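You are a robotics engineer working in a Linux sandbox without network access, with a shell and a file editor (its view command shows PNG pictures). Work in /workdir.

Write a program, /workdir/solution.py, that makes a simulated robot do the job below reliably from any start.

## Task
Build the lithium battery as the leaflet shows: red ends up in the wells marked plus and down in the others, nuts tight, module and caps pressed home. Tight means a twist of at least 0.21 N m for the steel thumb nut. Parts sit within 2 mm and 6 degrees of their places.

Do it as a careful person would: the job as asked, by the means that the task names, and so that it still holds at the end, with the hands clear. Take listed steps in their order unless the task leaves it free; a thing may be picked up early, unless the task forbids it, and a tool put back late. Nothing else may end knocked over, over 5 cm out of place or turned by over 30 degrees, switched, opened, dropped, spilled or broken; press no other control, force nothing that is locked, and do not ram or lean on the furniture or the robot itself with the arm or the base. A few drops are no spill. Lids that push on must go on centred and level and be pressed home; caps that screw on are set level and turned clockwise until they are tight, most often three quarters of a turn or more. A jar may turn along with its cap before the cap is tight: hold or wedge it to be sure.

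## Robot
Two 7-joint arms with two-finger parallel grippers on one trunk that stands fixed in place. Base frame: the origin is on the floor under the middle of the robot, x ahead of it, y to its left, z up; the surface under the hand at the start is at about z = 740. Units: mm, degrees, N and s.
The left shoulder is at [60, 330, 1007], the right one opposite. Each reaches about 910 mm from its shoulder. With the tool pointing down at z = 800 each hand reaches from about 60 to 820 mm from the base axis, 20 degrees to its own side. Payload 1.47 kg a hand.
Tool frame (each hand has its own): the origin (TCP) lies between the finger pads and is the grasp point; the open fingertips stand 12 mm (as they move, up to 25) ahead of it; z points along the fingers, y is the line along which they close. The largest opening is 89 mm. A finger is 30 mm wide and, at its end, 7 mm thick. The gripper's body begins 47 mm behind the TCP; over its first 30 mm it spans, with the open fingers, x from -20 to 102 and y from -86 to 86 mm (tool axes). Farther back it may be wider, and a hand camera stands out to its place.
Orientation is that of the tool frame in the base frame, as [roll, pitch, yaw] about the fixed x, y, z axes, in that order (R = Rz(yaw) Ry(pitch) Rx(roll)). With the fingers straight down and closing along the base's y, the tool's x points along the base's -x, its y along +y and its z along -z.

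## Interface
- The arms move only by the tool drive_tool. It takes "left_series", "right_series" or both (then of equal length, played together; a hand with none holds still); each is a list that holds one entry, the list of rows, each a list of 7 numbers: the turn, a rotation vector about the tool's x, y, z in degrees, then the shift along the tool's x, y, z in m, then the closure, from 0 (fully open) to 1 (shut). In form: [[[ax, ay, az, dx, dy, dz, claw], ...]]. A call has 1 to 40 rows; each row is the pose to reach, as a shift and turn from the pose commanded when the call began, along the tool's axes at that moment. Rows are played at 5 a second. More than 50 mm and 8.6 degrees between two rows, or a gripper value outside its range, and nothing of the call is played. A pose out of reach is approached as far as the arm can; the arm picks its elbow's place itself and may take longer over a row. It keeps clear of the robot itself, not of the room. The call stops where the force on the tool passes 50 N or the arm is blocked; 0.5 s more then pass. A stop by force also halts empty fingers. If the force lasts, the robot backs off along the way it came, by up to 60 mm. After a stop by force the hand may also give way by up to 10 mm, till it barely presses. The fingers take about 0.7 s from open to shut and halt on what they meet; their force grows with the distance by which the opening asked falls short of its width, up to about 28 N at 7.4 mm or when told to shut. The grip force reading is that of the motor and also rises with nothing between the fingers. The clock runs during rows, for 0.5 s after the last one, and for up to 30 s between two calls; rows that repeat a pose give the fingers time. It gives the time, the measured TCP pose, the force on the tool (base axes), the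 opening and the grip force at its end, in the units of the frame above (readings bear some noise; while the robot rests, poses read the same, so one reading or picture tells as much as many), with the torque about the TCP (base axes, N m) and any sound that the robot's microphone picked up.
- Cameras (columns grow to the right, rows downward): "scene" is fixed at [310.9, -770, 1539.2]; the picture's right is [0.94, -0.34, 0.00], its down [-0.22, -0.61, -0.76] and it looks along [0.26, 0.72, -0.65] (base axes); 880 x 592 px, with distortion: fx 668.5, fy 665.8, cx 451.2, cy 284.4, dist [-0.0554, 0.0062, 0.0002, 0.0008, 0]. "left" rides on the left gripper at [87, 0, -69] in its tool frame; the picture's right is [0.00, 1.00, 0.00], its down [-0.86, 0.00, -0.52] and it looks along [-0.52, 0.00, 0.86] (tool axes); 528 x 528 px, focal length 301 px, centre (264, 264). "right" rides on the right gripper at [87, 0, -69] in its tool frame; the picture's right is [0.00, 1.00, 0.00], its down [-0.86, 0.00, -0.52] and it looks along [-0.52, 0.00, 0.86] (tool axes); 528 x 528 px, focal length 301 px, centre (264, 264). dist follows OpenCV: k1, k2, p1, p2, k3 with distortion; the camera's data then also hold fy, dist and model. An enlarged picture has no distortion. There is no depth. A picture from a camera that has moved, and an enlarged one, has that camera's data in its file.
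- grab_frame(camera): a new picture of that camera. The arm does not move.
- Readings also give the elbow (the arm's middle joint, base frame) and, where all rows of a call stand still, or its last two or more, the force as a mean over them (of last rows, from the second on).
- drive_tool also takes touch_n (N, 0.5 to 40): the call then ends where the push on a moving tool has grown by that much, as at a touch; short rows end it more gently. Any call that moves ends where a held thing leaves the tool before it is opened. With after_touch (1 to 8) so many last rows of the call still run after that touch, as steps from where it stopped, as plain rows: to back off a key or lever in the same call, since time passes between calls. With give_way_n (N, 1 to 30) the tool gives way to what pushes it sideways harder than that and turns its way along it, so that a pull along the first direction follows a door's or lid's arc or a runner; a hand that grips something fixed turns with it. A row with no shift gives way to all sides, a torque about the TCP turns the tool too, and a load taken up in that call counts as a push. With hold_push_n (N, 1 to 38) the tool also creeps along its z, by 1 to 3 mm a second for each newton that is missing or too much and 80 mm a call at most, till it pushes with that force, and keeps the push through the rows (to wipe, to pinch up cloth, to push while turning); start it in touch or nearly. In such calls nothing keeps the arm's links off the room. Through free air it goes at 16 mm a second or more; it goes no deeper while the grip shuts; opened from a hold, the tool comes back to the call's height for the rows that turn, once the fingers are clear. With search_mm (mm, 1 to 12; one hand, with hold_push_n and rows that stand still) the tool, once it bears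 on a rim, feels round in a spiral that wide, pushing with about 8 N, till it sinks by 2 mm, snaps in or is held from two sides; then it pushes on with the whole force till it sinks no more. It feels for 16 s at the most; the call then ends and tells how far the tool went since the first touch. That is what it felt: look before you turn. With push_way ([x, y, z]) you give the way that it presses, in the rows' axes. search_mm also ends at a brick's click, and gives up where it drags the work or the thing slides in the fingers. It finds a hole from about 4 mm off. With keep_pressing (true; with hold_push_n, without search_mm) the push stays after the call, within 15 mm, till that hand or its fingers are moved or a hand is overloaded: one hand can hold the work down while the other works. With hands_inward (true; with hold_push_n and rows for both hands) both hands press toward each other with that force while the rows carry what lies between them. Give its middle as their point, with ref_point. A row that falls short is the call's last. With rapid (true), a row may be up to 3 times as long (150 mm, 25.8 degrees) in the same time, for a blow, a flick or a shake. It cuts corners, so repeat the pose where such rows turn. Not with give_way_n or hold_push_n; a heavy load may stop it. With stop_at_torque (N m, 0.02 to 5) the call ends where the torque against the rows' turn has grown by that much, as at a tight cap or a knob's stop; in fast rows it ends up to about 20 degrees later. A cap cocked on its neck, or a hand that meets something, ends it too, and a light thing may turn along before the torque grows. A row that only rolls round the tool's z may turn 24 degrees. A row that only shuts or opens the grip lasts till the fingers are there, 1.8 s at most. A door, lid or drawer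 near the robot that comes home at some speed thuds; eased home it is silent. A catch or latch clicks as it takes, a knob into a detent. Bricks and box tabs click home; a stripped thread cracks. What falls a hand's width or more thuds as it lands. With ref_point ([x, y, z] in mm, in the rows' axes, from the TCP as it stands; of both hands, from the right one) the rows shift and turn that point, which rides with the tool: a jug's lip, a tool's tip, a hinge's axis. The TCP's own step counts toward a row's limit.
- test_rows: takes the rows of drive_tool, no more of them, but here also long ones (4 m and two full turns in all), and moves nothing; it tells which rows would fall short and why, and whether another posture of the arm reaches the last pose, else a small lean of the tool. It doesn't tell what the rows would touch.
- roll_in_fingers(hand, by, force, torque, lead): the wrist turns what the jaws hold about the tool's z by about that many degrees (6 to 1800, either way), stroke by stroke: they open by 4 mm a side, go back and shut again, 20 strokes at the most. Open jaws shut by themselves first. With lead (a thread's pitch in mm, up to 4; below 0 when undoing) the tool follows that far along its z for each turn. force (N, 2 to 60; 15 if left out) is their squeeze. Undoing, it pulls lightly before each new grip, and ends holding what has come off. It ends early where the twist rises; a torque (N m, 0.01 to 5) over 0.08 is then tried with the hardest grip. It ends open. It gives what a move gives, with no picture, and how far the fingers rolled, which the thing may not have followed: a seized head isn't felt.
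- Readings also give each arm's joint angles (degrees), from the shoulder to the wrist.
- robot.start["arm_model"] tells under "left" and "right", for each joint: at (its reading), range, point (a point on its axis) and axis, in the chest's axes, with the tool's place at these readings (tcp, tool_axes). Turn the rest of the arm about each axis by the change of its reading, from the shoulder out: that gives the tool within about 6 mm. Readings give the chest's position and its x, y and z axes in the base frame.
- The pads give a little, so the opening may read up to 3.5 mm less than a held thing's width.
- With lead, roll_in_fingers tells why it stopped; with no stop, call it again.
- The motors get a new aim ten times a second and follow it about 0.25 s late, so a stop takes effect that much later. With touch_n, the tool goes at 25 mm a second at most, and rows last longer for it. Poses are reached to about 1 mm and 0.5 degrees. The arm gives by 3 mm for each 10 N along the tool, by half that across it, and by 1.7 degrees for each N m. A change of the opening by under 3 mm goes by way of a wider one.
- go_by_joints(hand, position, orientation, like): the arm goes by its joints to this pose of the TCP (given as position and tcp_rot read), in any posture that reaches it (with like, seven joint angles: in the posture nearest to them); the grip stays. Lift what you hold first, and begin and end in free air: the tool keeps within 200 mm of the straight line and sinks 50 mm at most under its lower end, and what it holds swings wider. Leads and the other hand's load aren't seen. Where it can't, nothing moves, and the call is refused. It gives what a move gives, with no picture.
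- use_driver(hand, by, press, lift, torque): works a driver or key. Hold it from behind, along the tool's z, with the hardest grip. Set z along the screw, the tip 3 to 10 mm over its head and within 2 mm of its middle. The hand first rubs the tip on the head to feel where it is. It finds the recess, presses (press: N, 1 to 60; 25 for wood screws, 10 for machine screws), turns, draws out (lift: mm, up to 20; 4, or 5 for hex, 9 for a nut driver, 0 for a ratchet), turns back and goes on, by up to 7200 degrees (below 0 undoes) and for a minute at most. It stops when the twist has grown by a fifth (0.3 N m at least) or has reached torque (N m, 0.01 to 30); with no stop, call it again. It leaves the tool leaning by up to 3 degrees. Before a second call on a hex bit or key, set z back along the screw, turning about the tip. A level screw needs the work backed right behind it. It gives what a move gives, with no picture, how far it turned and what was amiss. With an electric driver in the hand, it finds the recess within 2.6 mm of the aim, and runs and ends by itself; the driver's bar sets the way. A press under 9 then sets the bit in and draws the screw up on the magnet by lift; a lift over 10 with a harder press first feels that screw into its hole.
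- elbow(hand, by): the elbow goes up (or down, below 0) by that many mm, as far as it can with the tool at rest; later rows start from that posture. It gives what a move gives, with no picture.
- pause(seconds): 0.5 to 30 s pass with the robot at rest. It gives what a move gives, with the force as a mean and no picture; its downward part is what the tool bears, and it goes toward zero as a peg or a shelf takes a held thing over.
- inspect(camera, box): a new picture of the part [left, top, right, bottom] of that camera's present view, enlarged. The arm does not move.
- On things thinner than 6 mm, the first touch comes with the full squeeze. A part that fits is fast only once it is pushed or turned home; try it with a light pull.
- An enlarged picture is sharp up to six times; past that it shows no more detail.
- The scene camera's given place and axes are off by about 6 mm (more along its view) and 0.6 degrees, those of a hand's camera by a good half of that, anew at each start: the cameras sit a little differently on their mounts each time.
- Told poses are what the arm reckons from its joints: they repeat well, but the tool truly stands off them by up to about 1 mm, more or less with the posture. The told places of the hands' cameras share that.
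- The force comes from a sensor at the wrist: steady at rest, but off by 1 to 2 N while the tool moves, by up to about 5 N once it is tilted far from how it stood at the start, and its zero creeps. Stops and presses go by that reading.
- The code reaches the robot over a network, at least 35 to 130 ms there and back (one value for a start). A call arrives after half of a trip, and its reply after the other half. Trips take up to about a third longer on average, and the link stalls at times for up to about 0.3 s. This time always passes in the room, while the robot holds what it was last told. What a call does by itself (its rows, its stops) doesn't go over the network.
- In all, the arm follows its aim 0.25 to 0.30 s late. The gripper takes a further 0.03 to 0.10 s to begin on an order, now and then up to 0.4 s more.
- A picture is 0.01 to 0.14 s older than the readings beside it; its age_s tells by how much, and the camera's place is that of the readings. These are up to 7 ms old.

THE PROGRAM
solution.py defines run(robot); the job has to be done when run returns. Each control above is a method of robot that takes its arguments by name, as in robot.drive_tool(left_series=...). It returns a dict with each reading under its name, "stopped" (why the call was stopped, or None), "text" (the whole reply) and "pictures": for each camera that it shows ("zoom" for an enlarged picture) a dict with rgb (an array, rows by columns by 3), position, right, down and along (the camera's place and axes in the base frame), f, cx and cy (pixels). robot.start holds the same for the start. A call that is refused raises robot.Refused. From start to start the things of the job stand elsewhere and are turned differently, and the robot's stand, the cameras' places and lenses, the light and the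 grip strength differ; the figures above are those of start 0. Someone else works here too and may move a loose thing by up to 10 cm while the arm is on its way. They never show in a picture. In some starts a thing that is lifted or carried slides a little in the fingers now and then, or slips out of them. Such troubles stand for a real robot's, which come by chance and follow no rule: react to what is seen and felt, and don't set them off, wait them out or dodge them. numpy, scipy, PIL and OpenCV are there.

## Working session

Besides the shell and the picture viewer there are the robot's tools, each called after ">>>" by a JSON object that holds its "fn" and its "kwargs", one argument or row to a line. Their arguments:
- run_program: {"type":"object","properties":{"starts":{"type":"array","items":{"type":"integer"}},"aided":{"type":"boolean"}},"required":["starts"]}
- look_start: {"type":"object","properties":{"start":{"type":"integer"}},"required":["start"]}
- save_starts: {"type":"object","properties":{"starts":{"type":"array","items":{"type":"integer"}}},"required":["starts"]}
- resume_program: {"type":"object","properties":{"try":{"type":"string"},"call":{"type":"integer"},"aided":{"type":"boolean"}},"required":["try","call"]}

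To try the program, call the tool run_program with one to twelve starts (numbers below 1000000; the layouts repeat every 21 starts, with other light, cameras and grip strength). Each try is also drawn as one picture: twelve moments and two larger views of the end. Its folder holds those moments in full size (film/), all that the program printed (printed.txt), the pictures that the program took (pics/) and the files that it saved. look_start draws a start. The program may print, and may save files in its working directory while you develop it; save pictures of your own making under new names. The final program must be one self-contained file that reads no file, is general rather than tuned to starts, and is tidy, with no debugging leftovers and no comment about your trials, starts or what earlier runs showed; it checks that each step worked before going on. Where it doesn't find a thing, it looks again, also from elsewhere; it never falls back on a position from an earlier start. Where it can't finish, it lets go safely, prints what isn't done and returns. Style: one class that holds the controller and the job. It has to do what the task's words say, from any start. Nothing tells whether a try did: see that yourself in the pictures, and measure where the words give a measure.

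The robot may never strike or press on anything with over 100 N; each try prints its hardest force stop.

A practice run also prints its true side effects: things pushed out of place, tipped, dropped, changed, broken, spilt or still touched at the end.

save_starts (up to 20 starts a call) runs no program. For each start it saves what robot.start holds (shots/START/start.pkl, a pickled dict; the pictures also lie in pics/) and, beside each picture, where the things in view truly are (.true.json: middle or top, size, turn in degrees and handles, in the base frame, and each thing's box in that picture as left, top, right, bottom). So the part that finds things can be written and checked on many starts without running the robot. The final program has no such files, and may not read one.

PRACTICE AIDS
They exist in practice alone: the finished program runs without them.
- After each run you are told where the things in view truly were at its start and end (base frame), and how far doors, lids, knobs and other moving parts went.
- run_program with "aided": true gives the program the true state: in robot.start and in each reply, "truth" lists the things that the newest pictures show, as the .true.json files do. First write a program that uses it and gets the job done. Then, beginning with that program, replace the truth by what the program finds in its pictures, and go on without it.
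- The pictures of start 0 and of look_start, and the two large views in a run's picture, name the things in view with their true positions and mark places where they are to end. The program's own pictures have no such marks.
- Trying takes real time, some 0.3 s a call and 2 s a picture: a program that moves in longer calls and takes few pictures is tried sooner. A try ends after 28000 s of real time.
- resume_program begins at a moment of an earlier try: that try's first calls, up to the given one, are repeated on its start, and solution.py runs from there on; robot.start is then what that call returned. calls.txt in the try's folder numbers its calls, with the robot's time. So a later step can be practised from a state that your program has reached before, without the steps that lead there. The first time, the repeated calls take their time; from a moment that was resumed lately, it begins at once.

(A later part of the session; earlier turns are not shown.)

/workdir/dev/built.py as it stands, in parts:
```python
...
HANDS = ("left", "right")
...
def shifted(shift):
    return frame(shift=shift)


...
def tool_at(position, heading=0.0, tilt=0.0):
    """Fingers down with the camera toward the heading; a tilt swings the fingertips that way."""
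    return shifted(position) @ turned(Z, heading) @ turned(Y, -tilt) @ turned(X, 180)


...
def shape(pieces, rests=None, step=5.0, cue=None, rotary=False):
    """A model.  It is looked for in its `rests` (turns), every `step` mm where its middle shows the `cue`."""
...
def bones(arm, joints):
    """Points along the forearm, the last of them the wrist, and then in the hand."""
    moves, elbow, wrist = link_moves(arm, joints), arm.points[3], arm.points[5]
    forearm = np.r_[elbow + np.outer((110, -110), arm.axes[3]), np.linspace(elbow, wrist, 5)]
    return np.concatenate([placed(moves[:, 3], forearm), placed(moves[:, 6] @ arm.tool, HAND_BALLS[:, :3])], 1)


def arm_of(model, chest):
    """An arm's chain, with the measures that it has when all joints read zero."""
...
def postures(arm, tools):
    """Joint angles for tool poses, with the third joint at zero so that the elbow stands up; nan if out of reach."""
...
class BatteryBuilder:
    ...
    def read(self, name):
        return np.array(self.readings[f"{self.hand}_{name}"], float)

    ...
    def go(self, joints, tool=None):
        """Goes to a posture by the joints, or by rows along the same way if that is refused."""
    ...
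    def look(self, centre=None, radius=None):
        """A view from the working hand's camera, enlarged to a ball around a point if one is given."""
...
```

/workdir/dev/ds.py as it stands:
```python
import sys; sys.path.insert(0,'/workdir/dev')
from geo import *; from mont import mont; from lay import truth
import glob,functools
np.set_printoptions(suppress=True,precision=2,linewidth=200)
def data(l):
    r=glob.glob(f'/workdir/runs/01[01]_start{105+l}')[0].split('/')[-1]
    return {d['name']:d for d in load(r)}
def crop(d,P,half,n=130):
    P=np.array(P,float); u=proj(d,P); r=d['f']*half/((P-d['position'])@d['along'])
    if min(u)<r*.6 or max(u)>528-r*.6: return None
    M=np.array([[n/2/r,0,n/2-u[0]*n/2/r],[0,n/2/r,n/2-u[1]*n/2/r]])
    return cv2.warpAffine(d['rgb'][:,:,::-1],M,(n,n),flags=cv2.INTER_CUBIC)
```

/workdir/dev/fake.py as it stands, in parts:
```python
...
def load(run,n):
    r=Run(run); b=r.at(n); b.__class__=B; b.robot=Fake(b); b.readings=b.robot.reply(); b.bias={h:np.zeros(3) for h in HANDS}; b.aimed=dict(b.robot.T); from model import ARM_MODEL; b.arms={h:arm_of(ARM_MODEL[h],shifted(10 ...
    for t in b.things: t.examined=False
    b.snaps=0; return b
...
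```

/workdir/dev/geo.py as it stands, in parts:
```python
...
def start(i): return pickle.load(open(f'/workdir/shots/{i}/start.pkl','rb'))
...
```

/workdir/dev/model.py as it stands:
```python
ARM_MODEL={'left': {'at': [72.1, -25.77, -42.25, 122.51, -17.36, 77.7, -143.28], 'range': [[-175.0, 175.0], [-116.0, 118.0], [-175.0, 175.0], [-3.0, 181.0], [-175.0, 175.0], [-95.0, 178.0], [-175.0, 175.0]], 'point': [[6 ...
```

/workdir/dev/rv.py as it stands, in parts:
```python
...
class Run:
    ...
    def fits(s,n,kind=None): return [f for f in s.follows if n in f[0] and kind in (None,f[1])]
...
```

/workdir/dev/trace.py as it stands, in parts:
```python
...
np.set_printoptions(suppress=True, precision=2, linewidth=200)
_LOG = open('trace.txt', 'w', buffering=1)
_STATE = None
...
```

View /workdir/view/a.png

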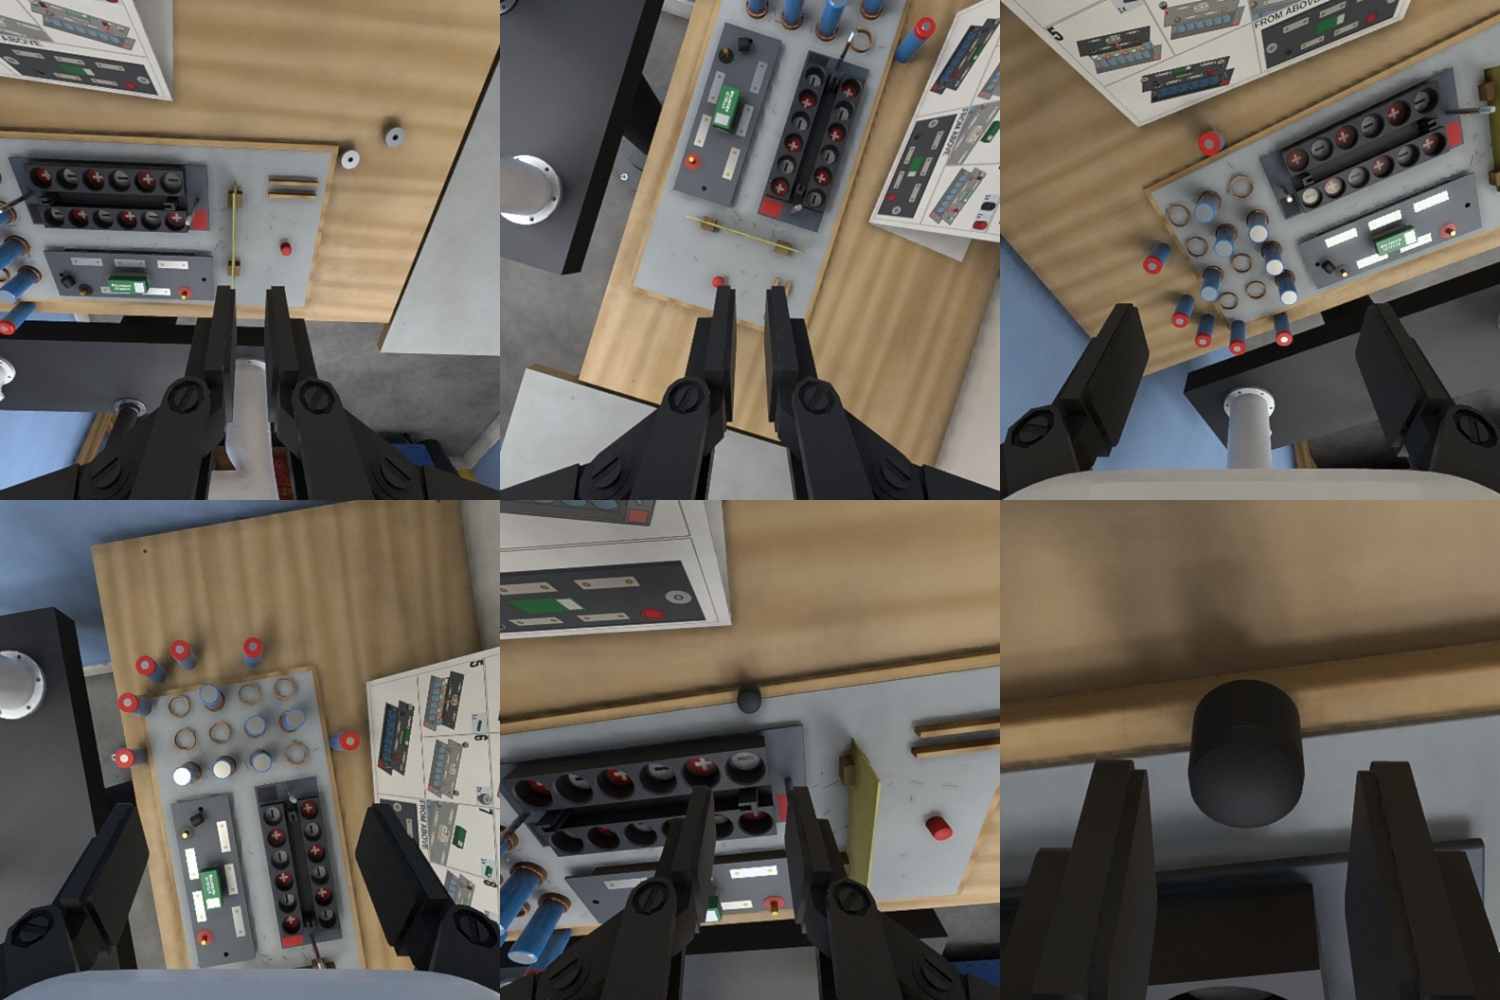

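```bash
cd /workdir; for d in runs/021_* runs/022_* runs/023_*; do p=$(grep -c "^PLAN" $d/trace.txt); s=$(grep "RECOVER" $d/trace.txt | grep -c slipped); e=$(grep "^== end" $d/trace.txt | cut -c8-); echo "$(basename $d) picks $p slips $s $e :: $(grep RECOVER $d/trace.txt | cut -c12-50 | sort | uniq -c | tr -s ' ' | tr '\n' ';' | cut -c1-200)"; done; grep -B3 "TROUBLE.*slipped" runs/02[12]_*/trace.txt | cut -c1-200 | grep -v follow | cut -d/ -f2- | sed 's/trace.txt//' | head -40
```

```text
021_start0 picks 19 slips 0 call 468 t719 done 19 ::  5 no free way leads to [ 417. -343. 915.;
021_start1 picks 17 slips 0 call 544 t955 done 24 ::  4 no divider is in sight; 1 the divider does not sit in its place;
021_start10 picks 13 slips 0 call 521 t686 done 24 ::  4 no divider is in sight; 1 the divider does not sit in its place;
021_start12 picks 22 slips 0 call 894 t1522 done 34 ::  5 no way was found to bring the black cap; 1 the nut does not get tight; 1 the nut is not where it was;
021_start13 picks 0 slips 0  :: 
021_start16 picks 27 slips 0 call 798 t1246 done 28 ::  1 the fingers did not close on the lid; 5 the holder is not where it was;
021_start19 picks 22 slips 2 call 613 t855 done 19 ::  4 go_by_joints was refused: it found no w; 2 the cell slipped out of the fingers; 1 the nut is not where it was;
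021_start2 picks 43 slips 2 call 1008 t1820 done 28 ::  1 go_by_joints was refused: it found no w; 1 the cell slipped out of the fingers; 1 the fingers met something on their way ; 4 the holder is not where it was; 1 the nut slipped out of the fingers;
021_start4 picks 26 slips 0 call 1024 t1576 done 33 ::  5 no way was found to bring the module to; 2 the nut does not get tight;
021_start5 picks 0 slips 0  :: 
021_start6 picks 20 slips 1 call 611 t1020 done 24 ::  4 no divider is in sight; 1 the cell slipped out of the fingers; 1 the divider does not sit in its place;
021_start9 picks 21 slips 0 call 658 t1077 done 24 ::  2 the divider does not go into its slots; 1 the divider does not sit in its place; 2 the divider's corner does not go into i;
022_start19 picks 0 slips 0  :: 
023_start0 picks 9 slips 0 call 335 t568 done 6 :: 
023_start11 picks 7 slips 0 call 280 t428 done 6 :: 
023_start12 picks 6 slips 0 call 256 t361 done 6 :: 
023_start13 picks 8 slips 0 call 302 t429 done 6 :: 
023_start14 picks 9 slips 0 call 447 t696 done 6 ::  2 the nut is not where it was;
023_start17 picks 10 slips 0 call 387 t584 done 6 ::  1 the nut is not where it was;
023_start18 picks 0 slips 0 call 315 t498 done 0 ::  5 the nut is not where it was;
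023_start2 picks 5 slips 1 call 422 t578 done 4 ::  4 the black cap is not where it was; 1 the black cap slipped out of the finger;
023_start3 picks 12 slips 0 call 434 t709 done 6 ::  1 the nut is not where it was;
023_start5 picks 7 slips 0 call 421 t616 done 6 ::  3 the nut is not where it was;
023_start6 picks 0 slips 0 call 315 t486 done 0 ::  5 the nut is not where it was;
023_start7 picks 0 slips 0 call 5 t14 done 0 :: 
021_start19/-  #190 t270 r drive2 [421.  277.8 856.4] g42.0 F[-0.6 -0.3  0.3] Mz0.00   
021_start19/-  #191 t272 r drive11 [421.5 277.9 812. ] g42.0 F[-0.4  0.   0.3] Mz0.01 {'touch_n': 4}  
021_start19/-  #192 t274 r drive1 [421.9 277.7 812.2] g31.9 F[-0.1 -1.   2. ] Mz0.01   
021_start19/:  #193 drive_tool TROUBLE the cell slipped out of the fingers :: 
--
021_start19/-  #371 t507 l drive3 [783.6 247.8 810.2] g42.0 F[-0.2  0.  -0.1] Mz-0.01   
021_start19/-  #372 t510 l drive9 [783.6 247.8 773.5] g42.0 F[ 0.   0.  -0.1] Mz0.00 {'touch_n': 4}  
021_start19/-  #373 t511 l drive1 [783.5 247.8 773.1] g31.6 F[-0.2  0.  -0.1] Mz0.00   
021_start19/:  #374 drive_tool TROUBLE the cell slipped out of the fingers :: 
--
021_start2/-  #158 t239 l drive9 [299.4 247.5 819.5] g42.1 F[-0.1  0.1  0.2] Mz0.01 {'touch_n': 4}  head pan, tilt: [-6.9, 57.5]
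021_start2/-  #159 t240 l drive1 [299.2 247.6 819.5] g31.7 F[-0.3  0.7  0.5] Mz0.01   head pan, tilt: [-6.9, 57.5]
021_start2/-  #160 t242 l drive4 [298.5 247.8 953.6] g31.7 F[-0.2  0.6 -1.2] Mz-0.01   head pan, tilt: [-6.9, 57.5]
021_start2/:  #161 go_by_joints TROUBLE the cell slipped out of the fingers :: head pan, tilt: [-6.9, 57.5] | heard: thud
--
021_start2/-  #520 t849 r drive3 [ 612.  -466.4  795.9] g36.7 F[-0.1 -0.5 -0.6] Mz0.00   head pan, tilt: [-6.9, 57.5]
021_start2/-  #521 t850 r drive5 [ 612.3 -466.2  780.9] g36.7 F[-0.6 -0.6  0.2] Mz0.01 {'touch_n': 4}  head pan, tilt: [-6.9, 57.5]
021_start2/-  #522 t852 r drive1 [ 612.3 -466.2  781.2] g28.1 F[-0.4 -0.6  0.4] Mz0.01   head pan, tilt: [-6.9, 57.5]
021_start2/:  #523 drive_tool TROUBLE the nut slipped out of the fingers :: head pan, tilt: [-6.9, 57.5]
--
021_start6/-  #311 t475 l drive3 [373.7 110.9 854.6] g42.3 F[0.  0.5 0.3] Mz-0.03   
021_start6/-  #312 t478 l drive9 [373.3 111.2 819.2] g42.0 F[0.  0.4 0.1] Mz-0.02 {'touch_n': 4}  
021_start6/-  #313 t479 l drive1 [373.2 111.1 819.6] g31.5 F[-0.1  0.5  0.7] Mz-0.02   
021_start6/:  #314 drive_tool TROUBLE the cell slipped out of the fingers :: 
```

```bash
cd /workdir; cat runs/023_start7/trace.txt | cut -c1-260; ls runs/023_start7/film; python3 - <<'E'
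import cv2,glob,numpy as np,json
a=cv2.imread('runs/023_start7/pics/000_scene.png'); print(a.shape, json.load(open('runs/023_start7/pics/000_scene.json')))
b=cv2.imread(sorted(glob.glob('runs/023_start7/film/*'))[-1]); print(b.shape)
b=cv2.resize(b,(a.shape[1],int(b.shape[0]*a.shape[1]/b.shape[1])))
cv2.imwrite('view/a.png',np.vstack([a,b]))
E
```

```text
  #1 t4 r go_by [ 450.5 -199.8 1190.1] g88.8 F[ 0.2  0.2 -0.1] Mz-0.01   
  #2 t6 l go_by [ 521.1  118.6 1064.6] g88.8 F[ 0.2  0.  -0.1] Mz-0.01   
  #3 t10 l go_by [ 519.8  200.  1099.9] g88.8 F[0.1 0.2 0.4] Mz0.00   
  #4 go_by_joints TROUBLE the left hand was stopped: stopped (left hand): the arm was blocked (forearm on something outside); the commanded pose is now the measured one :: the left forearm leant on something, up to 121 N | hardest press of base, trunk or arm s
  #5 t14 l go_by [ 341.2  362.6 1169.5] g88.8 F[-0.2  0.  -0.1] Mz0.01   hardest press of base, trunk or arm so far: 83 N | stops so far: 1
== end call 5 t14 done 0
00_0s.png
01_0s.png
02_6s.png
03_6s.png
04_6s.png
05_6s.png
06_13s.png
07_13s.png
08_13s.png
09_13s.png
10_15s.png
11_15s.png
(592, 880, 3) {'position': [277.0, -844.5, 1393.1], 'right': [0.9293, -0.3693, 0.0], 'down': [-0.2097, -0.5275, -0.8232], 'along': [0.3041, 0.765, -0.5677], 'f': 635.9, 'cx': 451.2, 'cy': 284.4, 'fy': 633.4, 'dist': [-0.0554, 0.0062, 0.0002, 0.0008, 0], 'model': 'radial', 'age_s': 0.102}
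(400, 640, 3)
```

View /workdir/view/a.png

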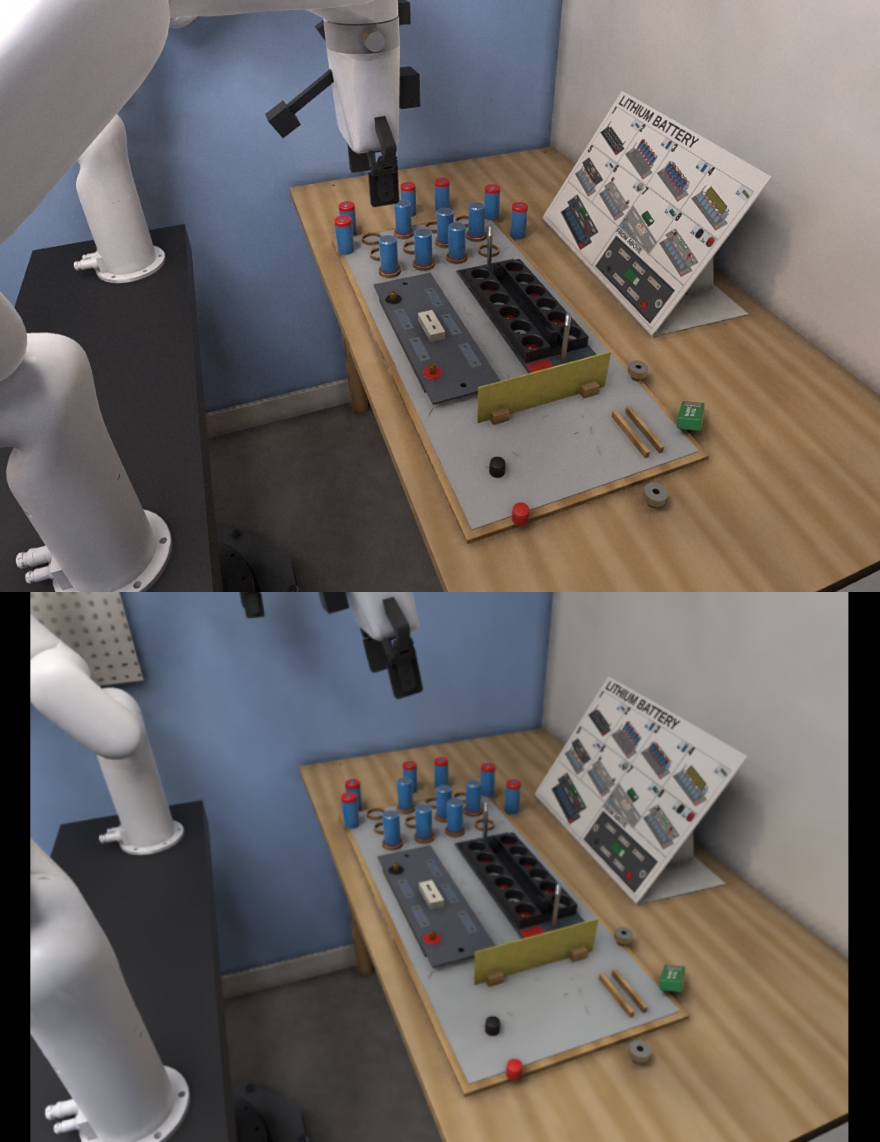

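```bash
cd /workdir; python3 - <<'E'
import cv2,glob,numpy as np,json
ims=[]
for l in range(21):
    f=glob.glob(f'shots/{l}/pics/*scene.png')[0]; a=cv2.imread(f)[:200,:260].copy(); cv2.putText(a,str(l),(4,195),0,.7,(0,255,255),2); ims.append(a)
ims+=[0*ims[0]]*3
cv2.imwrite('view/a.png',np.vstack([np.hstack(ims[i:i+6]) for i in range(0,24,6)]))
E
```

```text
(no output)
```

View /workdir/view/a.png

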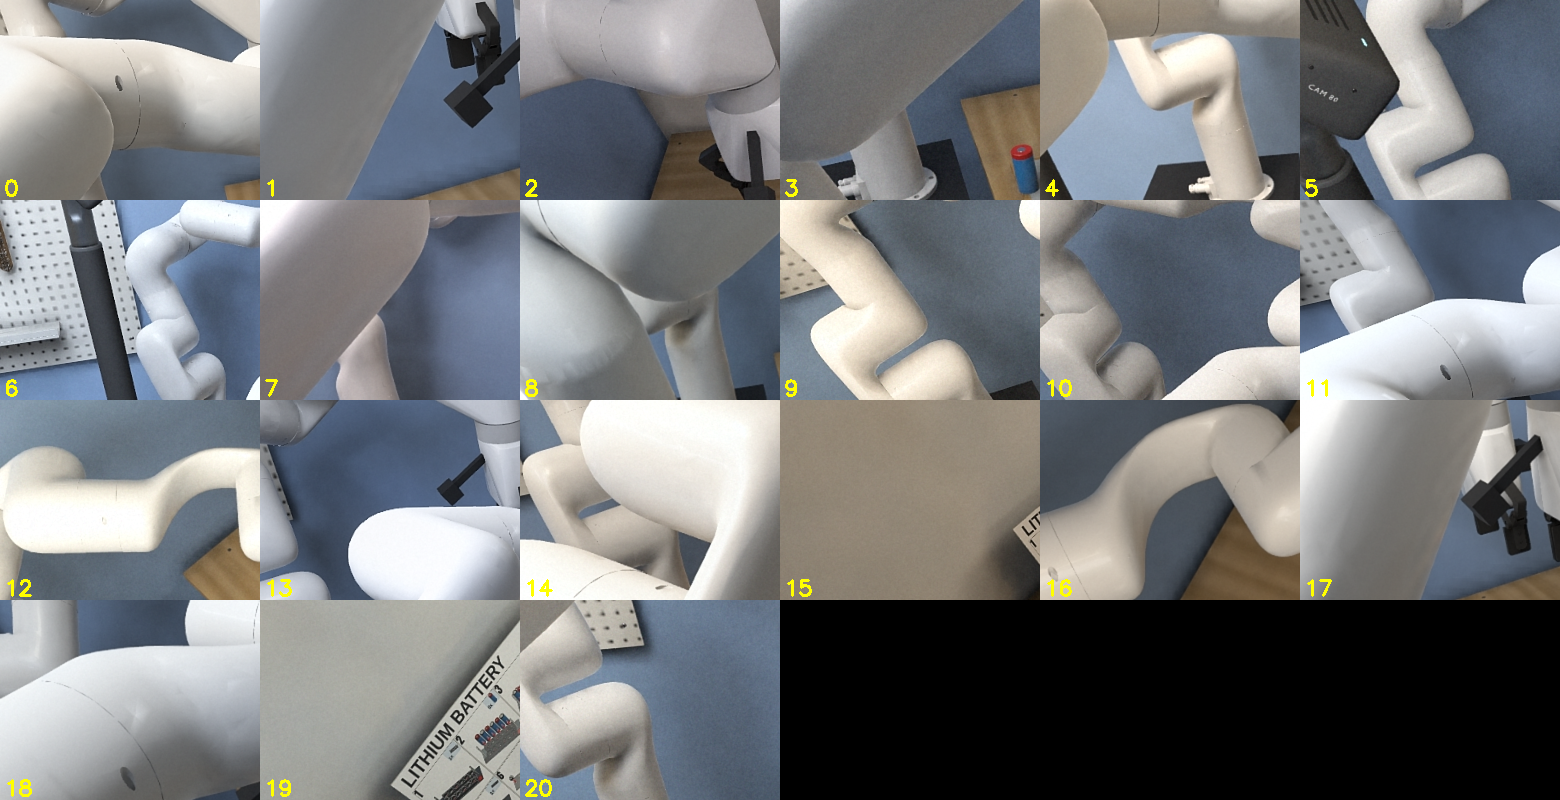

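```bash
cd /workdir; cat dev/build.py; python3 - <<'E'
import pickle,numpy as np
for l in range(21):
    s=pickle.load(open(f'/workdir/shots/{l}/start.pkl','rb')); print(l,np.round(s['left_joint angles']),s['left_elbow'],s['left_position'],np.round(s['right_joint angles']))
E
```

```text
import sys,glob,base64
src=''.join(open(f).read() for f in sorted(glob.glob('/workdir/src/*.py')))
open('/workdir/dev/built.py','w').write(src)
if 'final' not in sys.argv:
    tr=open('/workdir/dev/trace.py').read()
    for a in sys.argv[1:]:
        if a.endswith('.pkl'): tr=tr.replace('_STATE = None','_STATE = %r'%base64.b64encode(open(a,'rb').read()).decode())
        if a.endswith('.py'): tr+=open(a).read()
    src+=tr
open('/workdir/solution.py','w').write(src); compile(src,'solution.py','exec'); print('built',len(src.splitlines()),'lines')
0 [  94.  -41.  -56.  123.  -33.   84. -130.] [116.0, 494.9, 1248.0] [419.2, 196.3, 1029.8] [  31.   -5.   -1.  114.   -0.   72. -150.]
1 [  71.  -30.  -40.  118.  -19.   86. -143.] [55.0, 447.0, 1281.0] [409.8, 215.1, 1082.4] [  58.  -23.  -20.  119.   -8.   83. -139.]
2 [  40.  -13.  -14.  121.   -3.   72. -153.] [54.8, 350.9, 1303.9] [434.5, 159.5, 1022.3] [  80.  -32.  -48.  125.  -24.   79. -139.]
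3 [  52.  -16.  -25.  120.   -7.   74. -150.] [56.0, 370.2, 1302.1] [431.3, 167.0, 1035.4] [  66.  -22.  -39.  127.  -14.   71. -146.]
4 [  52.  -16.  -25.  114.   -7.   81. -150.] [54.9, 373.1, 1302.2] [430.4, 170.6, 1077.2] [  66.  -21.  -36.  117.  -12.   81. -147.]
5 [  90.  -42.  -63.  122.  -37.   82. -140.] [107.1, 507.9, 1240.9] [461.1, 269.0, 1010.4] [  66.  -19.  -37.  122.  -12.   74. -146.]
6 [  38.  -20.  -15.  120.   -5.   80. -155.] [27.1, 373.2, 1300.2] [417.5, 200.4, 1066.1] [ -67.   30.   91.  106.  -30.   77. -148.]
7 [ 118.  -45.  -80.   91.  -45.   96. -144.] [200.9, 483.1, 1220.1] [566.3, 287.9, 1065.2] [  84.  -26.  -48.  113.  -19.   84. -140.]
8 [  44.  -24.  -10.  119.   -4.   84. -144.] [17.0, 385.0, 1295.9] [365.0, 141.9, 1089.2] [  65.  -13.  -35.  117.   -8.   74. -147.]
9 [  69.  -35.  -40.  125.  -22.   83. -143.] [44.9, 467.0, 1271.1] [400.0, 233.2, 1055.2] [  92.  -38.  -52.  117.  -29.   89. -133.]
10 [  40.  -14.  -14.  117.   -4.   76. -153.] [51.0, 354.0, 1304.0] [432.9, 163.7, 1051.6] [  58.  -26.  -20.  119.   -9.   86. -140.]
11 [  70.  -32.  -42.  126.  -21.   79. -143.] [51.2, 457.0, 1275.9] [406.4, 221.1, 1037.5] [  54.  -19.  -16.  119.   -5.   80. -140.]
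12 [  72.  -26.  -43.  125.  -18.   75. -143.] [65.1, 430.9, 1287.0] [420.2, 194.5, 1024.4] [  66.  -17.  -37.  120.  -10.   75. -146.]
13 [  85.  -38.  -46.  116.  -26.   92. -136.] [84.9, 484.1, 1259.9] [407.6, 219.0, 1097.6] [  30.   -4.   -0.  117.    0.   68. -150.]
14 [  72.  -27.  -41.  121.  -18.   81. -143.] [62.1, 434.9, 1285.1] [417.6, 199.9, 1058.1] [  58.  -24.  -20.  118.   -8.   85. -140.]
15 [  78.  -26.  -53.  124.  -22.   73. -146.] [80.0, 436.9, 1284.1] [447.2, 222.9, 1005.9] [  43.   -8.  -14.  116.   -2.   72. -150.]
16 [  72.  -26.  -42.  122.  -17.   78. -143.] [65.2, 429.1, 1288.0] [421.1, 192.9, 1040.3] [  92.  -37.  -52.  118.  -29.   88. -133.]
17 [  72.  -28.  -43.  128.  -20.   74. -143.] [62.1, 439.9, 1284.1] [416.0, 202.6, 1014.0] [  58.  -24.  -20.  116.   -8.   86. -140.]
18 [ 110.  -48.  -80.   97.  -47.   93. -148.] [182.0, 509.0, 1211.1] [563.3, 336.5, 1035.0] [  64.  -29.  -25.  120.  -12.   86. -138.]
19 [  73.  -23.  -42.  118.  -16.   80. -144.] [70.2, 417.0, 1292.0] [426.2, 181.9, 1059.8] [ 116.  -46.  -84.   97.  -46.   89. -145.]
20 [  44.  -26.  -36.  129.  -16.   74. -164.] [16.2, 416.0, 1289.2] [430.3, 316.1, 1017.3] [  26.    4.   11.  102.   -1.   74. -143.]
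```

```bash
cd /workdir/dev; cat > w2.py <<'E'
from off import *
from model import ARM_MODEL
arms={h:arm_of(ARM_MODEL[h],shifted(1007.1*Z)) for h in HANDS}
a=arms['left']
for p in [(340,363,1170),(400,345,1230),(420,330,1250),(400,330,1270),(380,330,1280),(350,330,1300),(430,330,1230),(450,330,1200)]:
    j=postures(a,tool_at(p)); B=bones(a,j[None])[0] if np.isfinite(j[0]) else np.zeros((9,3)); print(p,j.round(),B[0].round(),B[1].round(),B[6].round())
r=arms['right']
for p in [(450,-100,1200),(350,-50,1300),(300,0,1200),(400,50,1350)]:
  for h in (100,115,130):
    for t in (90,105):
        print(p,h,t,postures(r,tool_at(p,h,t)).round())
E
python3 w2.py
```

```text
(340, 363, 1170) [ -7. -33.   0. 113.   0. 100.  -7.] [ -70.  425. 1281.] [ -44.  207. 1280.] [ 264.  354. 1417.]
(400, 345, 1230) [ -3. -18.   0.  91.   0. 107.  -3.] [  15.  438. 1302.] [  25.  218. 1302.] [ 324.  342. 1477.]
(420, 330, 1250) [ -0. -12.   0.  82.   0. 110.  -0.] [  50.  440. 1305.] [  50.  220. 1305.] [ 344.  330. 1497.]
(400, 330, 1270) [ -0. -13.   0.  79.   0. 114.  -0.] [  44.  440. 1304.] [  44.  220. 1304.] [ 324.  330. 1517.]
(380, 330, 1280) [ -0. -15.   0.  79.   0. 117.  -0.] [  33.  440. 1304.] [  33.  220. 1304.] [ 304.  330. 1527.]
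(350, 330, 1300) [ -0. -18.   0.  76.   0. 121.  -0.] [  22.  440. 1302.] [  22.  220. 1302.] [ 274.  330. 1547.]
(430, 330, 1230) [ -0. -12.   0.  86.   0. 107.  -0.] [  48.  440. 1305.] [  48.  220. 1305.] [ 354.  330. 1477.]
(450, 330, 1200) [ -0. -12.   0.  90.   0. 101.  -0.] [  53.  440. 1305.] [  53.  220. 1305.] [ 374.  330. 1447.]
(450, -100, 1200) 100 90 [  -4.   -6.    0.  120.   84.  103. -115.]
(450, -100, 1200) 100 105 [  -4.   -2.    0.  126.   95.  110. -121.]
(450, -100, 1200) 115 90 [  -3.    7.    0.  106.   78.  116. -115.]
(450, -100, 1200) 115 105 [  -3.   10.    0.  112.   89.  121. -119.]
(450, -100, 1200) 130 90 [  -0.   19.    0.   89.   75.  128. -114.]
(450, -100, 1200) 130 105 [  -0.   22.    0.   96.   85.  132. -115.]
(350, -50, 1300) 100 90 [  5. -28.   0. 127.  89.  95. -99.]
(350, -50, 1300) 100 105 [   6.  -27.    0.  136.  103.   98. -107.]
(350, -50, 1300) 115 90 [   4.  -15.    0.  116.   86.  110. -102.]
(350, -50, 1300) 115 105 [   5.  -14.    0.  124.   98.  114. -106.]
(350, -50, 1300) 130 90 [   6.   -2.    0.  102.   83.  123. -102.]
(350, -50, 1300) 130 105 [   7.   -2.    0.  112.   94.  126. -105.]
(300, 0, 1200) 100 90 [  19.  -34.    0.  145.   93.   81. -111.]
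(300, 0, 1200) 100 105 [  19.  -30.    0.  151.  107.   91. -122.]
(300, 0, 1200) 115 90 [  15.  -20.    0.  134.   86.   99. -114.]
(300, 0, 1200) 115 105 [  15.  -16.    0.  140.   97.  106. -122.]
(300, 0, 1200) 130 90 [  16.   -7.    0.  121.   79.  112. -116.]
(300, 0, 1200) 130 105 [  16.   -3.    0.  127.   89.  118. -121.]
(400, 50, 1350) 100 90 [ 22. -13.   0. 107.  91.  78. -94.]
(400, 50, 1350) 100 105 [  22.  -13.    0.  116.  107.   82. -105.]
(400, 50, 1350) 115 90 [ 18.  -1.   0.  95.  90.  97. -94.]
(400, 50, 1350) 115 105 [  19.   -1.    0.  104.  103.   99. -101.]
(400, 50, 1350) 130 90 [ 18.  13.   0.  78.  90. 112. -91.]
(400, 50, 1350) 130 105 [ 19.  11.   0.  90. 102. 113. -96.]
```

```bash
cd /workdir; cat > dev/z2.py <<'E'

_Traced = BatteryBuilder
class BatteryBuilder(_Traced):
    def build(self):
        self.hand = "right"
        self.go(postures(self.arms["right"], tool_at((450, -200, 1190), 0, 10)))
        self.hand = "left"
        self.go(self.read("joint angles") + (20, 0, 0, 0, 0, 0, 30))
        self.go(postures(self.arms["left"], tool_at((520, 200, 1100))))
        self.go(postures(self.arms["left"], tool_at((560, 330, 1080))))
        self.hand = "right"
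        for p, h in (((330, -100, 1200), 128), ((270, 20, 1200), 130), ((270, 0, 1380), 125)):
            j = postures(self.arms["right"], tool_at(p, h, 105))
            if np.isfinite(j[0]):
                self.go(j); self.look()
        self.go(postures(self.arms["right"], tool_at((450, -200, 1190), 0, 10)))
        self.robot.grab_frame(camera="scene")
E
python3 dev/build.py dev/z2.py
```

```text
built 1669 lines
```

>>> {"fn": "run_program", "kwargs": {
  "starts": [6]
}}

```text
start 6: the program ran to its end; ended at 23 s after 15 calls; force stops 0; side effects: none; picture: runs/024_start6/film.png
truly, at the start (base frame, mm): lithium cell middle [589.0, 331.0, 775.0], turned -7.0 degrees; lithium cell middle [551.0, 319.0, 756.0], turned 180.0 degrees; lithium cell middle [365.0, 112.0, 786.0], turned 25.0 degrees; lithium cell middle [431.0, 236.0, 786.0], turned -166.0 degrees; lithium cell middle [676.0, 111.0, 756.0], turned -91.0 degrees; lithium cell middle [431.0, 112.0, 786.0], turned 51.0 degrees; lithium cell middle [351.0, 303.0, 775.0], turned 33.0 degrees; lithium cell middle [497.0, 174.0, 786.0], turned 44.0 degrees; lithium cell middle [497.0, 112.0, 786.0], turned -51.0 degrees; lithium cell middle [446.0, 314.0, 775.0], turned 37.0 degrees; lithium cell middle [563.0, 174.0, 786.0], turned -3.0 degrees; lithium cell middle [623.0, 163.0, 786.0], turned -84.0 degrees; cell divider middle [470.0, -289.0, 784.0], turned 0.0 degrees; contact lid middle [375.0, -89.0, 765.0], turned -90.0 degrees; steel thumb nut middle [273.0, -236.0, 754.0], turned 91.0 degrees; steel thumb nut middle [625.0, -235.0, 762.0], turned -38.0 degrees
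truly, at the end (base frame, mm): lithium cell middle [589.0, 331.0, 775.0], turned -7.0 degrees; lithium cell middle [551.0, 319.0, 756.0], turned 180.0 degrees; lithium cell middle [365.0, 112.0, 786.0], turned 25.0 degrees; lithium cell middle [431.0, 236.0, 786.0], turned -166.0 degrees; lithium cell middle [676.0, 111.0, 756.0], turned -91.0 degrees; lithium cell middle [431.0, 112.0, 786.0], turned 51.0 degrees; lithium cell middle [351.0, 303.0, 775.0], turned 33.0 degrees; lithium cell middle [497.0, 174.0, 786.0], turned 44.0 degrees; lithium cell middle [497.0, 112.0, 786.0], turned -51.0 degrees; lithium cell middle [446.0, 314.0, 775.0], turned 37.0 degrees; lithium cell middle [563.0, 174.0, 786.0], turned -3.0 degrees; lithium cell middle [623.0, 163.0, 786.0], turned -84.0 degrees; cell divider middle [470.0, -289.0, 784.0], turned 0.0 degrees; contact lid middle [375.0, -89.0, 765.0], turned -90.0 degrees; steel thumb nut middle [273.0, -236.0, 754.0], turned 91.0 degrees; steel thumb nut middle [625.0, -235.0, 762.0], turned -38.0 degrees
```

```bash
cd /workdir; ls runs/024_start6/ runs/024_start6/pics; python3 - <<'E'
import cv2,glob,numpy as np
ims=[cv2.imread(f) for f in sorted(glob.glob('runs/024_start6/v*.jpg'))]
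ims=[(255*(i/255)**.7).astype('B') for i in ims]
cv2.imwrite('view/a.png',np.hstack(ims))
E
```

```text
runs/024_start6/:
calls.txt
film
film.png
fits.pkl
pics
printed.txt
solution.py
trace.txt
v10.jpg
v13.jpg
v7.jpg

runs/024_start6/pics:
000_left.json
000_left.png
000_right.json
000_right.png
000_scene.json
000_scene.png
009_zoom.json
009_zoom.png
012_zoom.json
012_zoom.png
016_zoom.json
016_zoom.png
018_scene.json
018_scene.png
```

View /workdir/view/a.png

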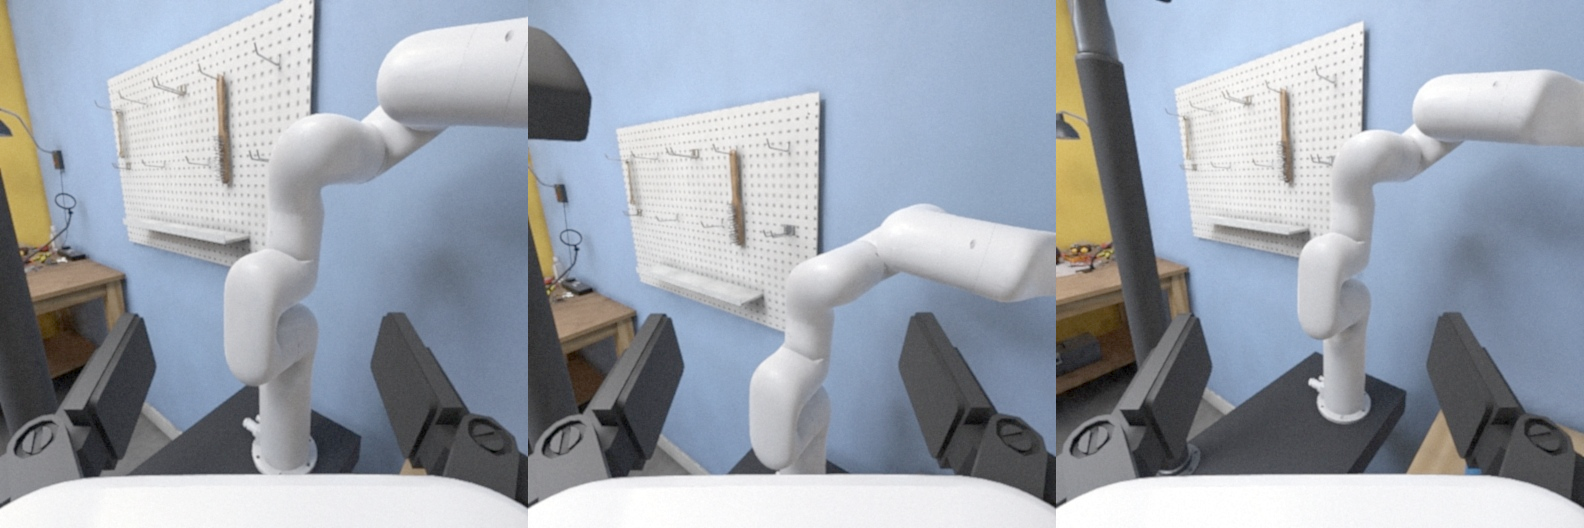

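```bash
cd /workdir/dev; python3 - <<'E'
import pickle,numpy as np
np.set_printoptions(suppress=True,precision=0)
f=open('../runs/024_start6/fits.pkl','rb'); V={}
while True:
    try: r=pickle.load(f)
    except Exception: break
    V[r[1]]=r[2]
def tri(**o):
    A=np.zeros((3,3)); b=np.zeros(3)
    for k,(u,v) in o.items():
        p=V[int(k[1:])]; d=np.array(p['along'])+np.array(p['right'])*(u-p['cx'])/p['f']+np.array(p['down'])*(v-p['cy'])/p['f']; d/=np.linalg.norm(d)
        P=np.eye(3)-np.outer(d,d); A+=P; b+=P@np.array(p['position'])
    x=np.linalg.solve(A,b); return x, x-(535,-89,0)
print('corner',tri(v13=(292,93),v7=(307,22)))
print('upper hook',tri(v10=(254,43),v13=(236,140),v7=(259,67)))
print('lower hook',tri(v10=(248,152),v13=(236,230),v7=(255,156)))
print('shelf',tri(v10=(226,240),v13=(212,306),v7=(236,233)))
E
```

```text
corner (array([ -51.,  558., 1619.]), array([-586.,  647., 1619.]))
upper hook (array([-135.,  474., 1522.]), array([-670.,  563., 1522.]))
lower hook (array([-153.,  478., 1321.]), array([-688.,  567., 1321.]))
shelf (array([-211.,  451., 1115.]), array([-746.,  540., 1115.]))
```

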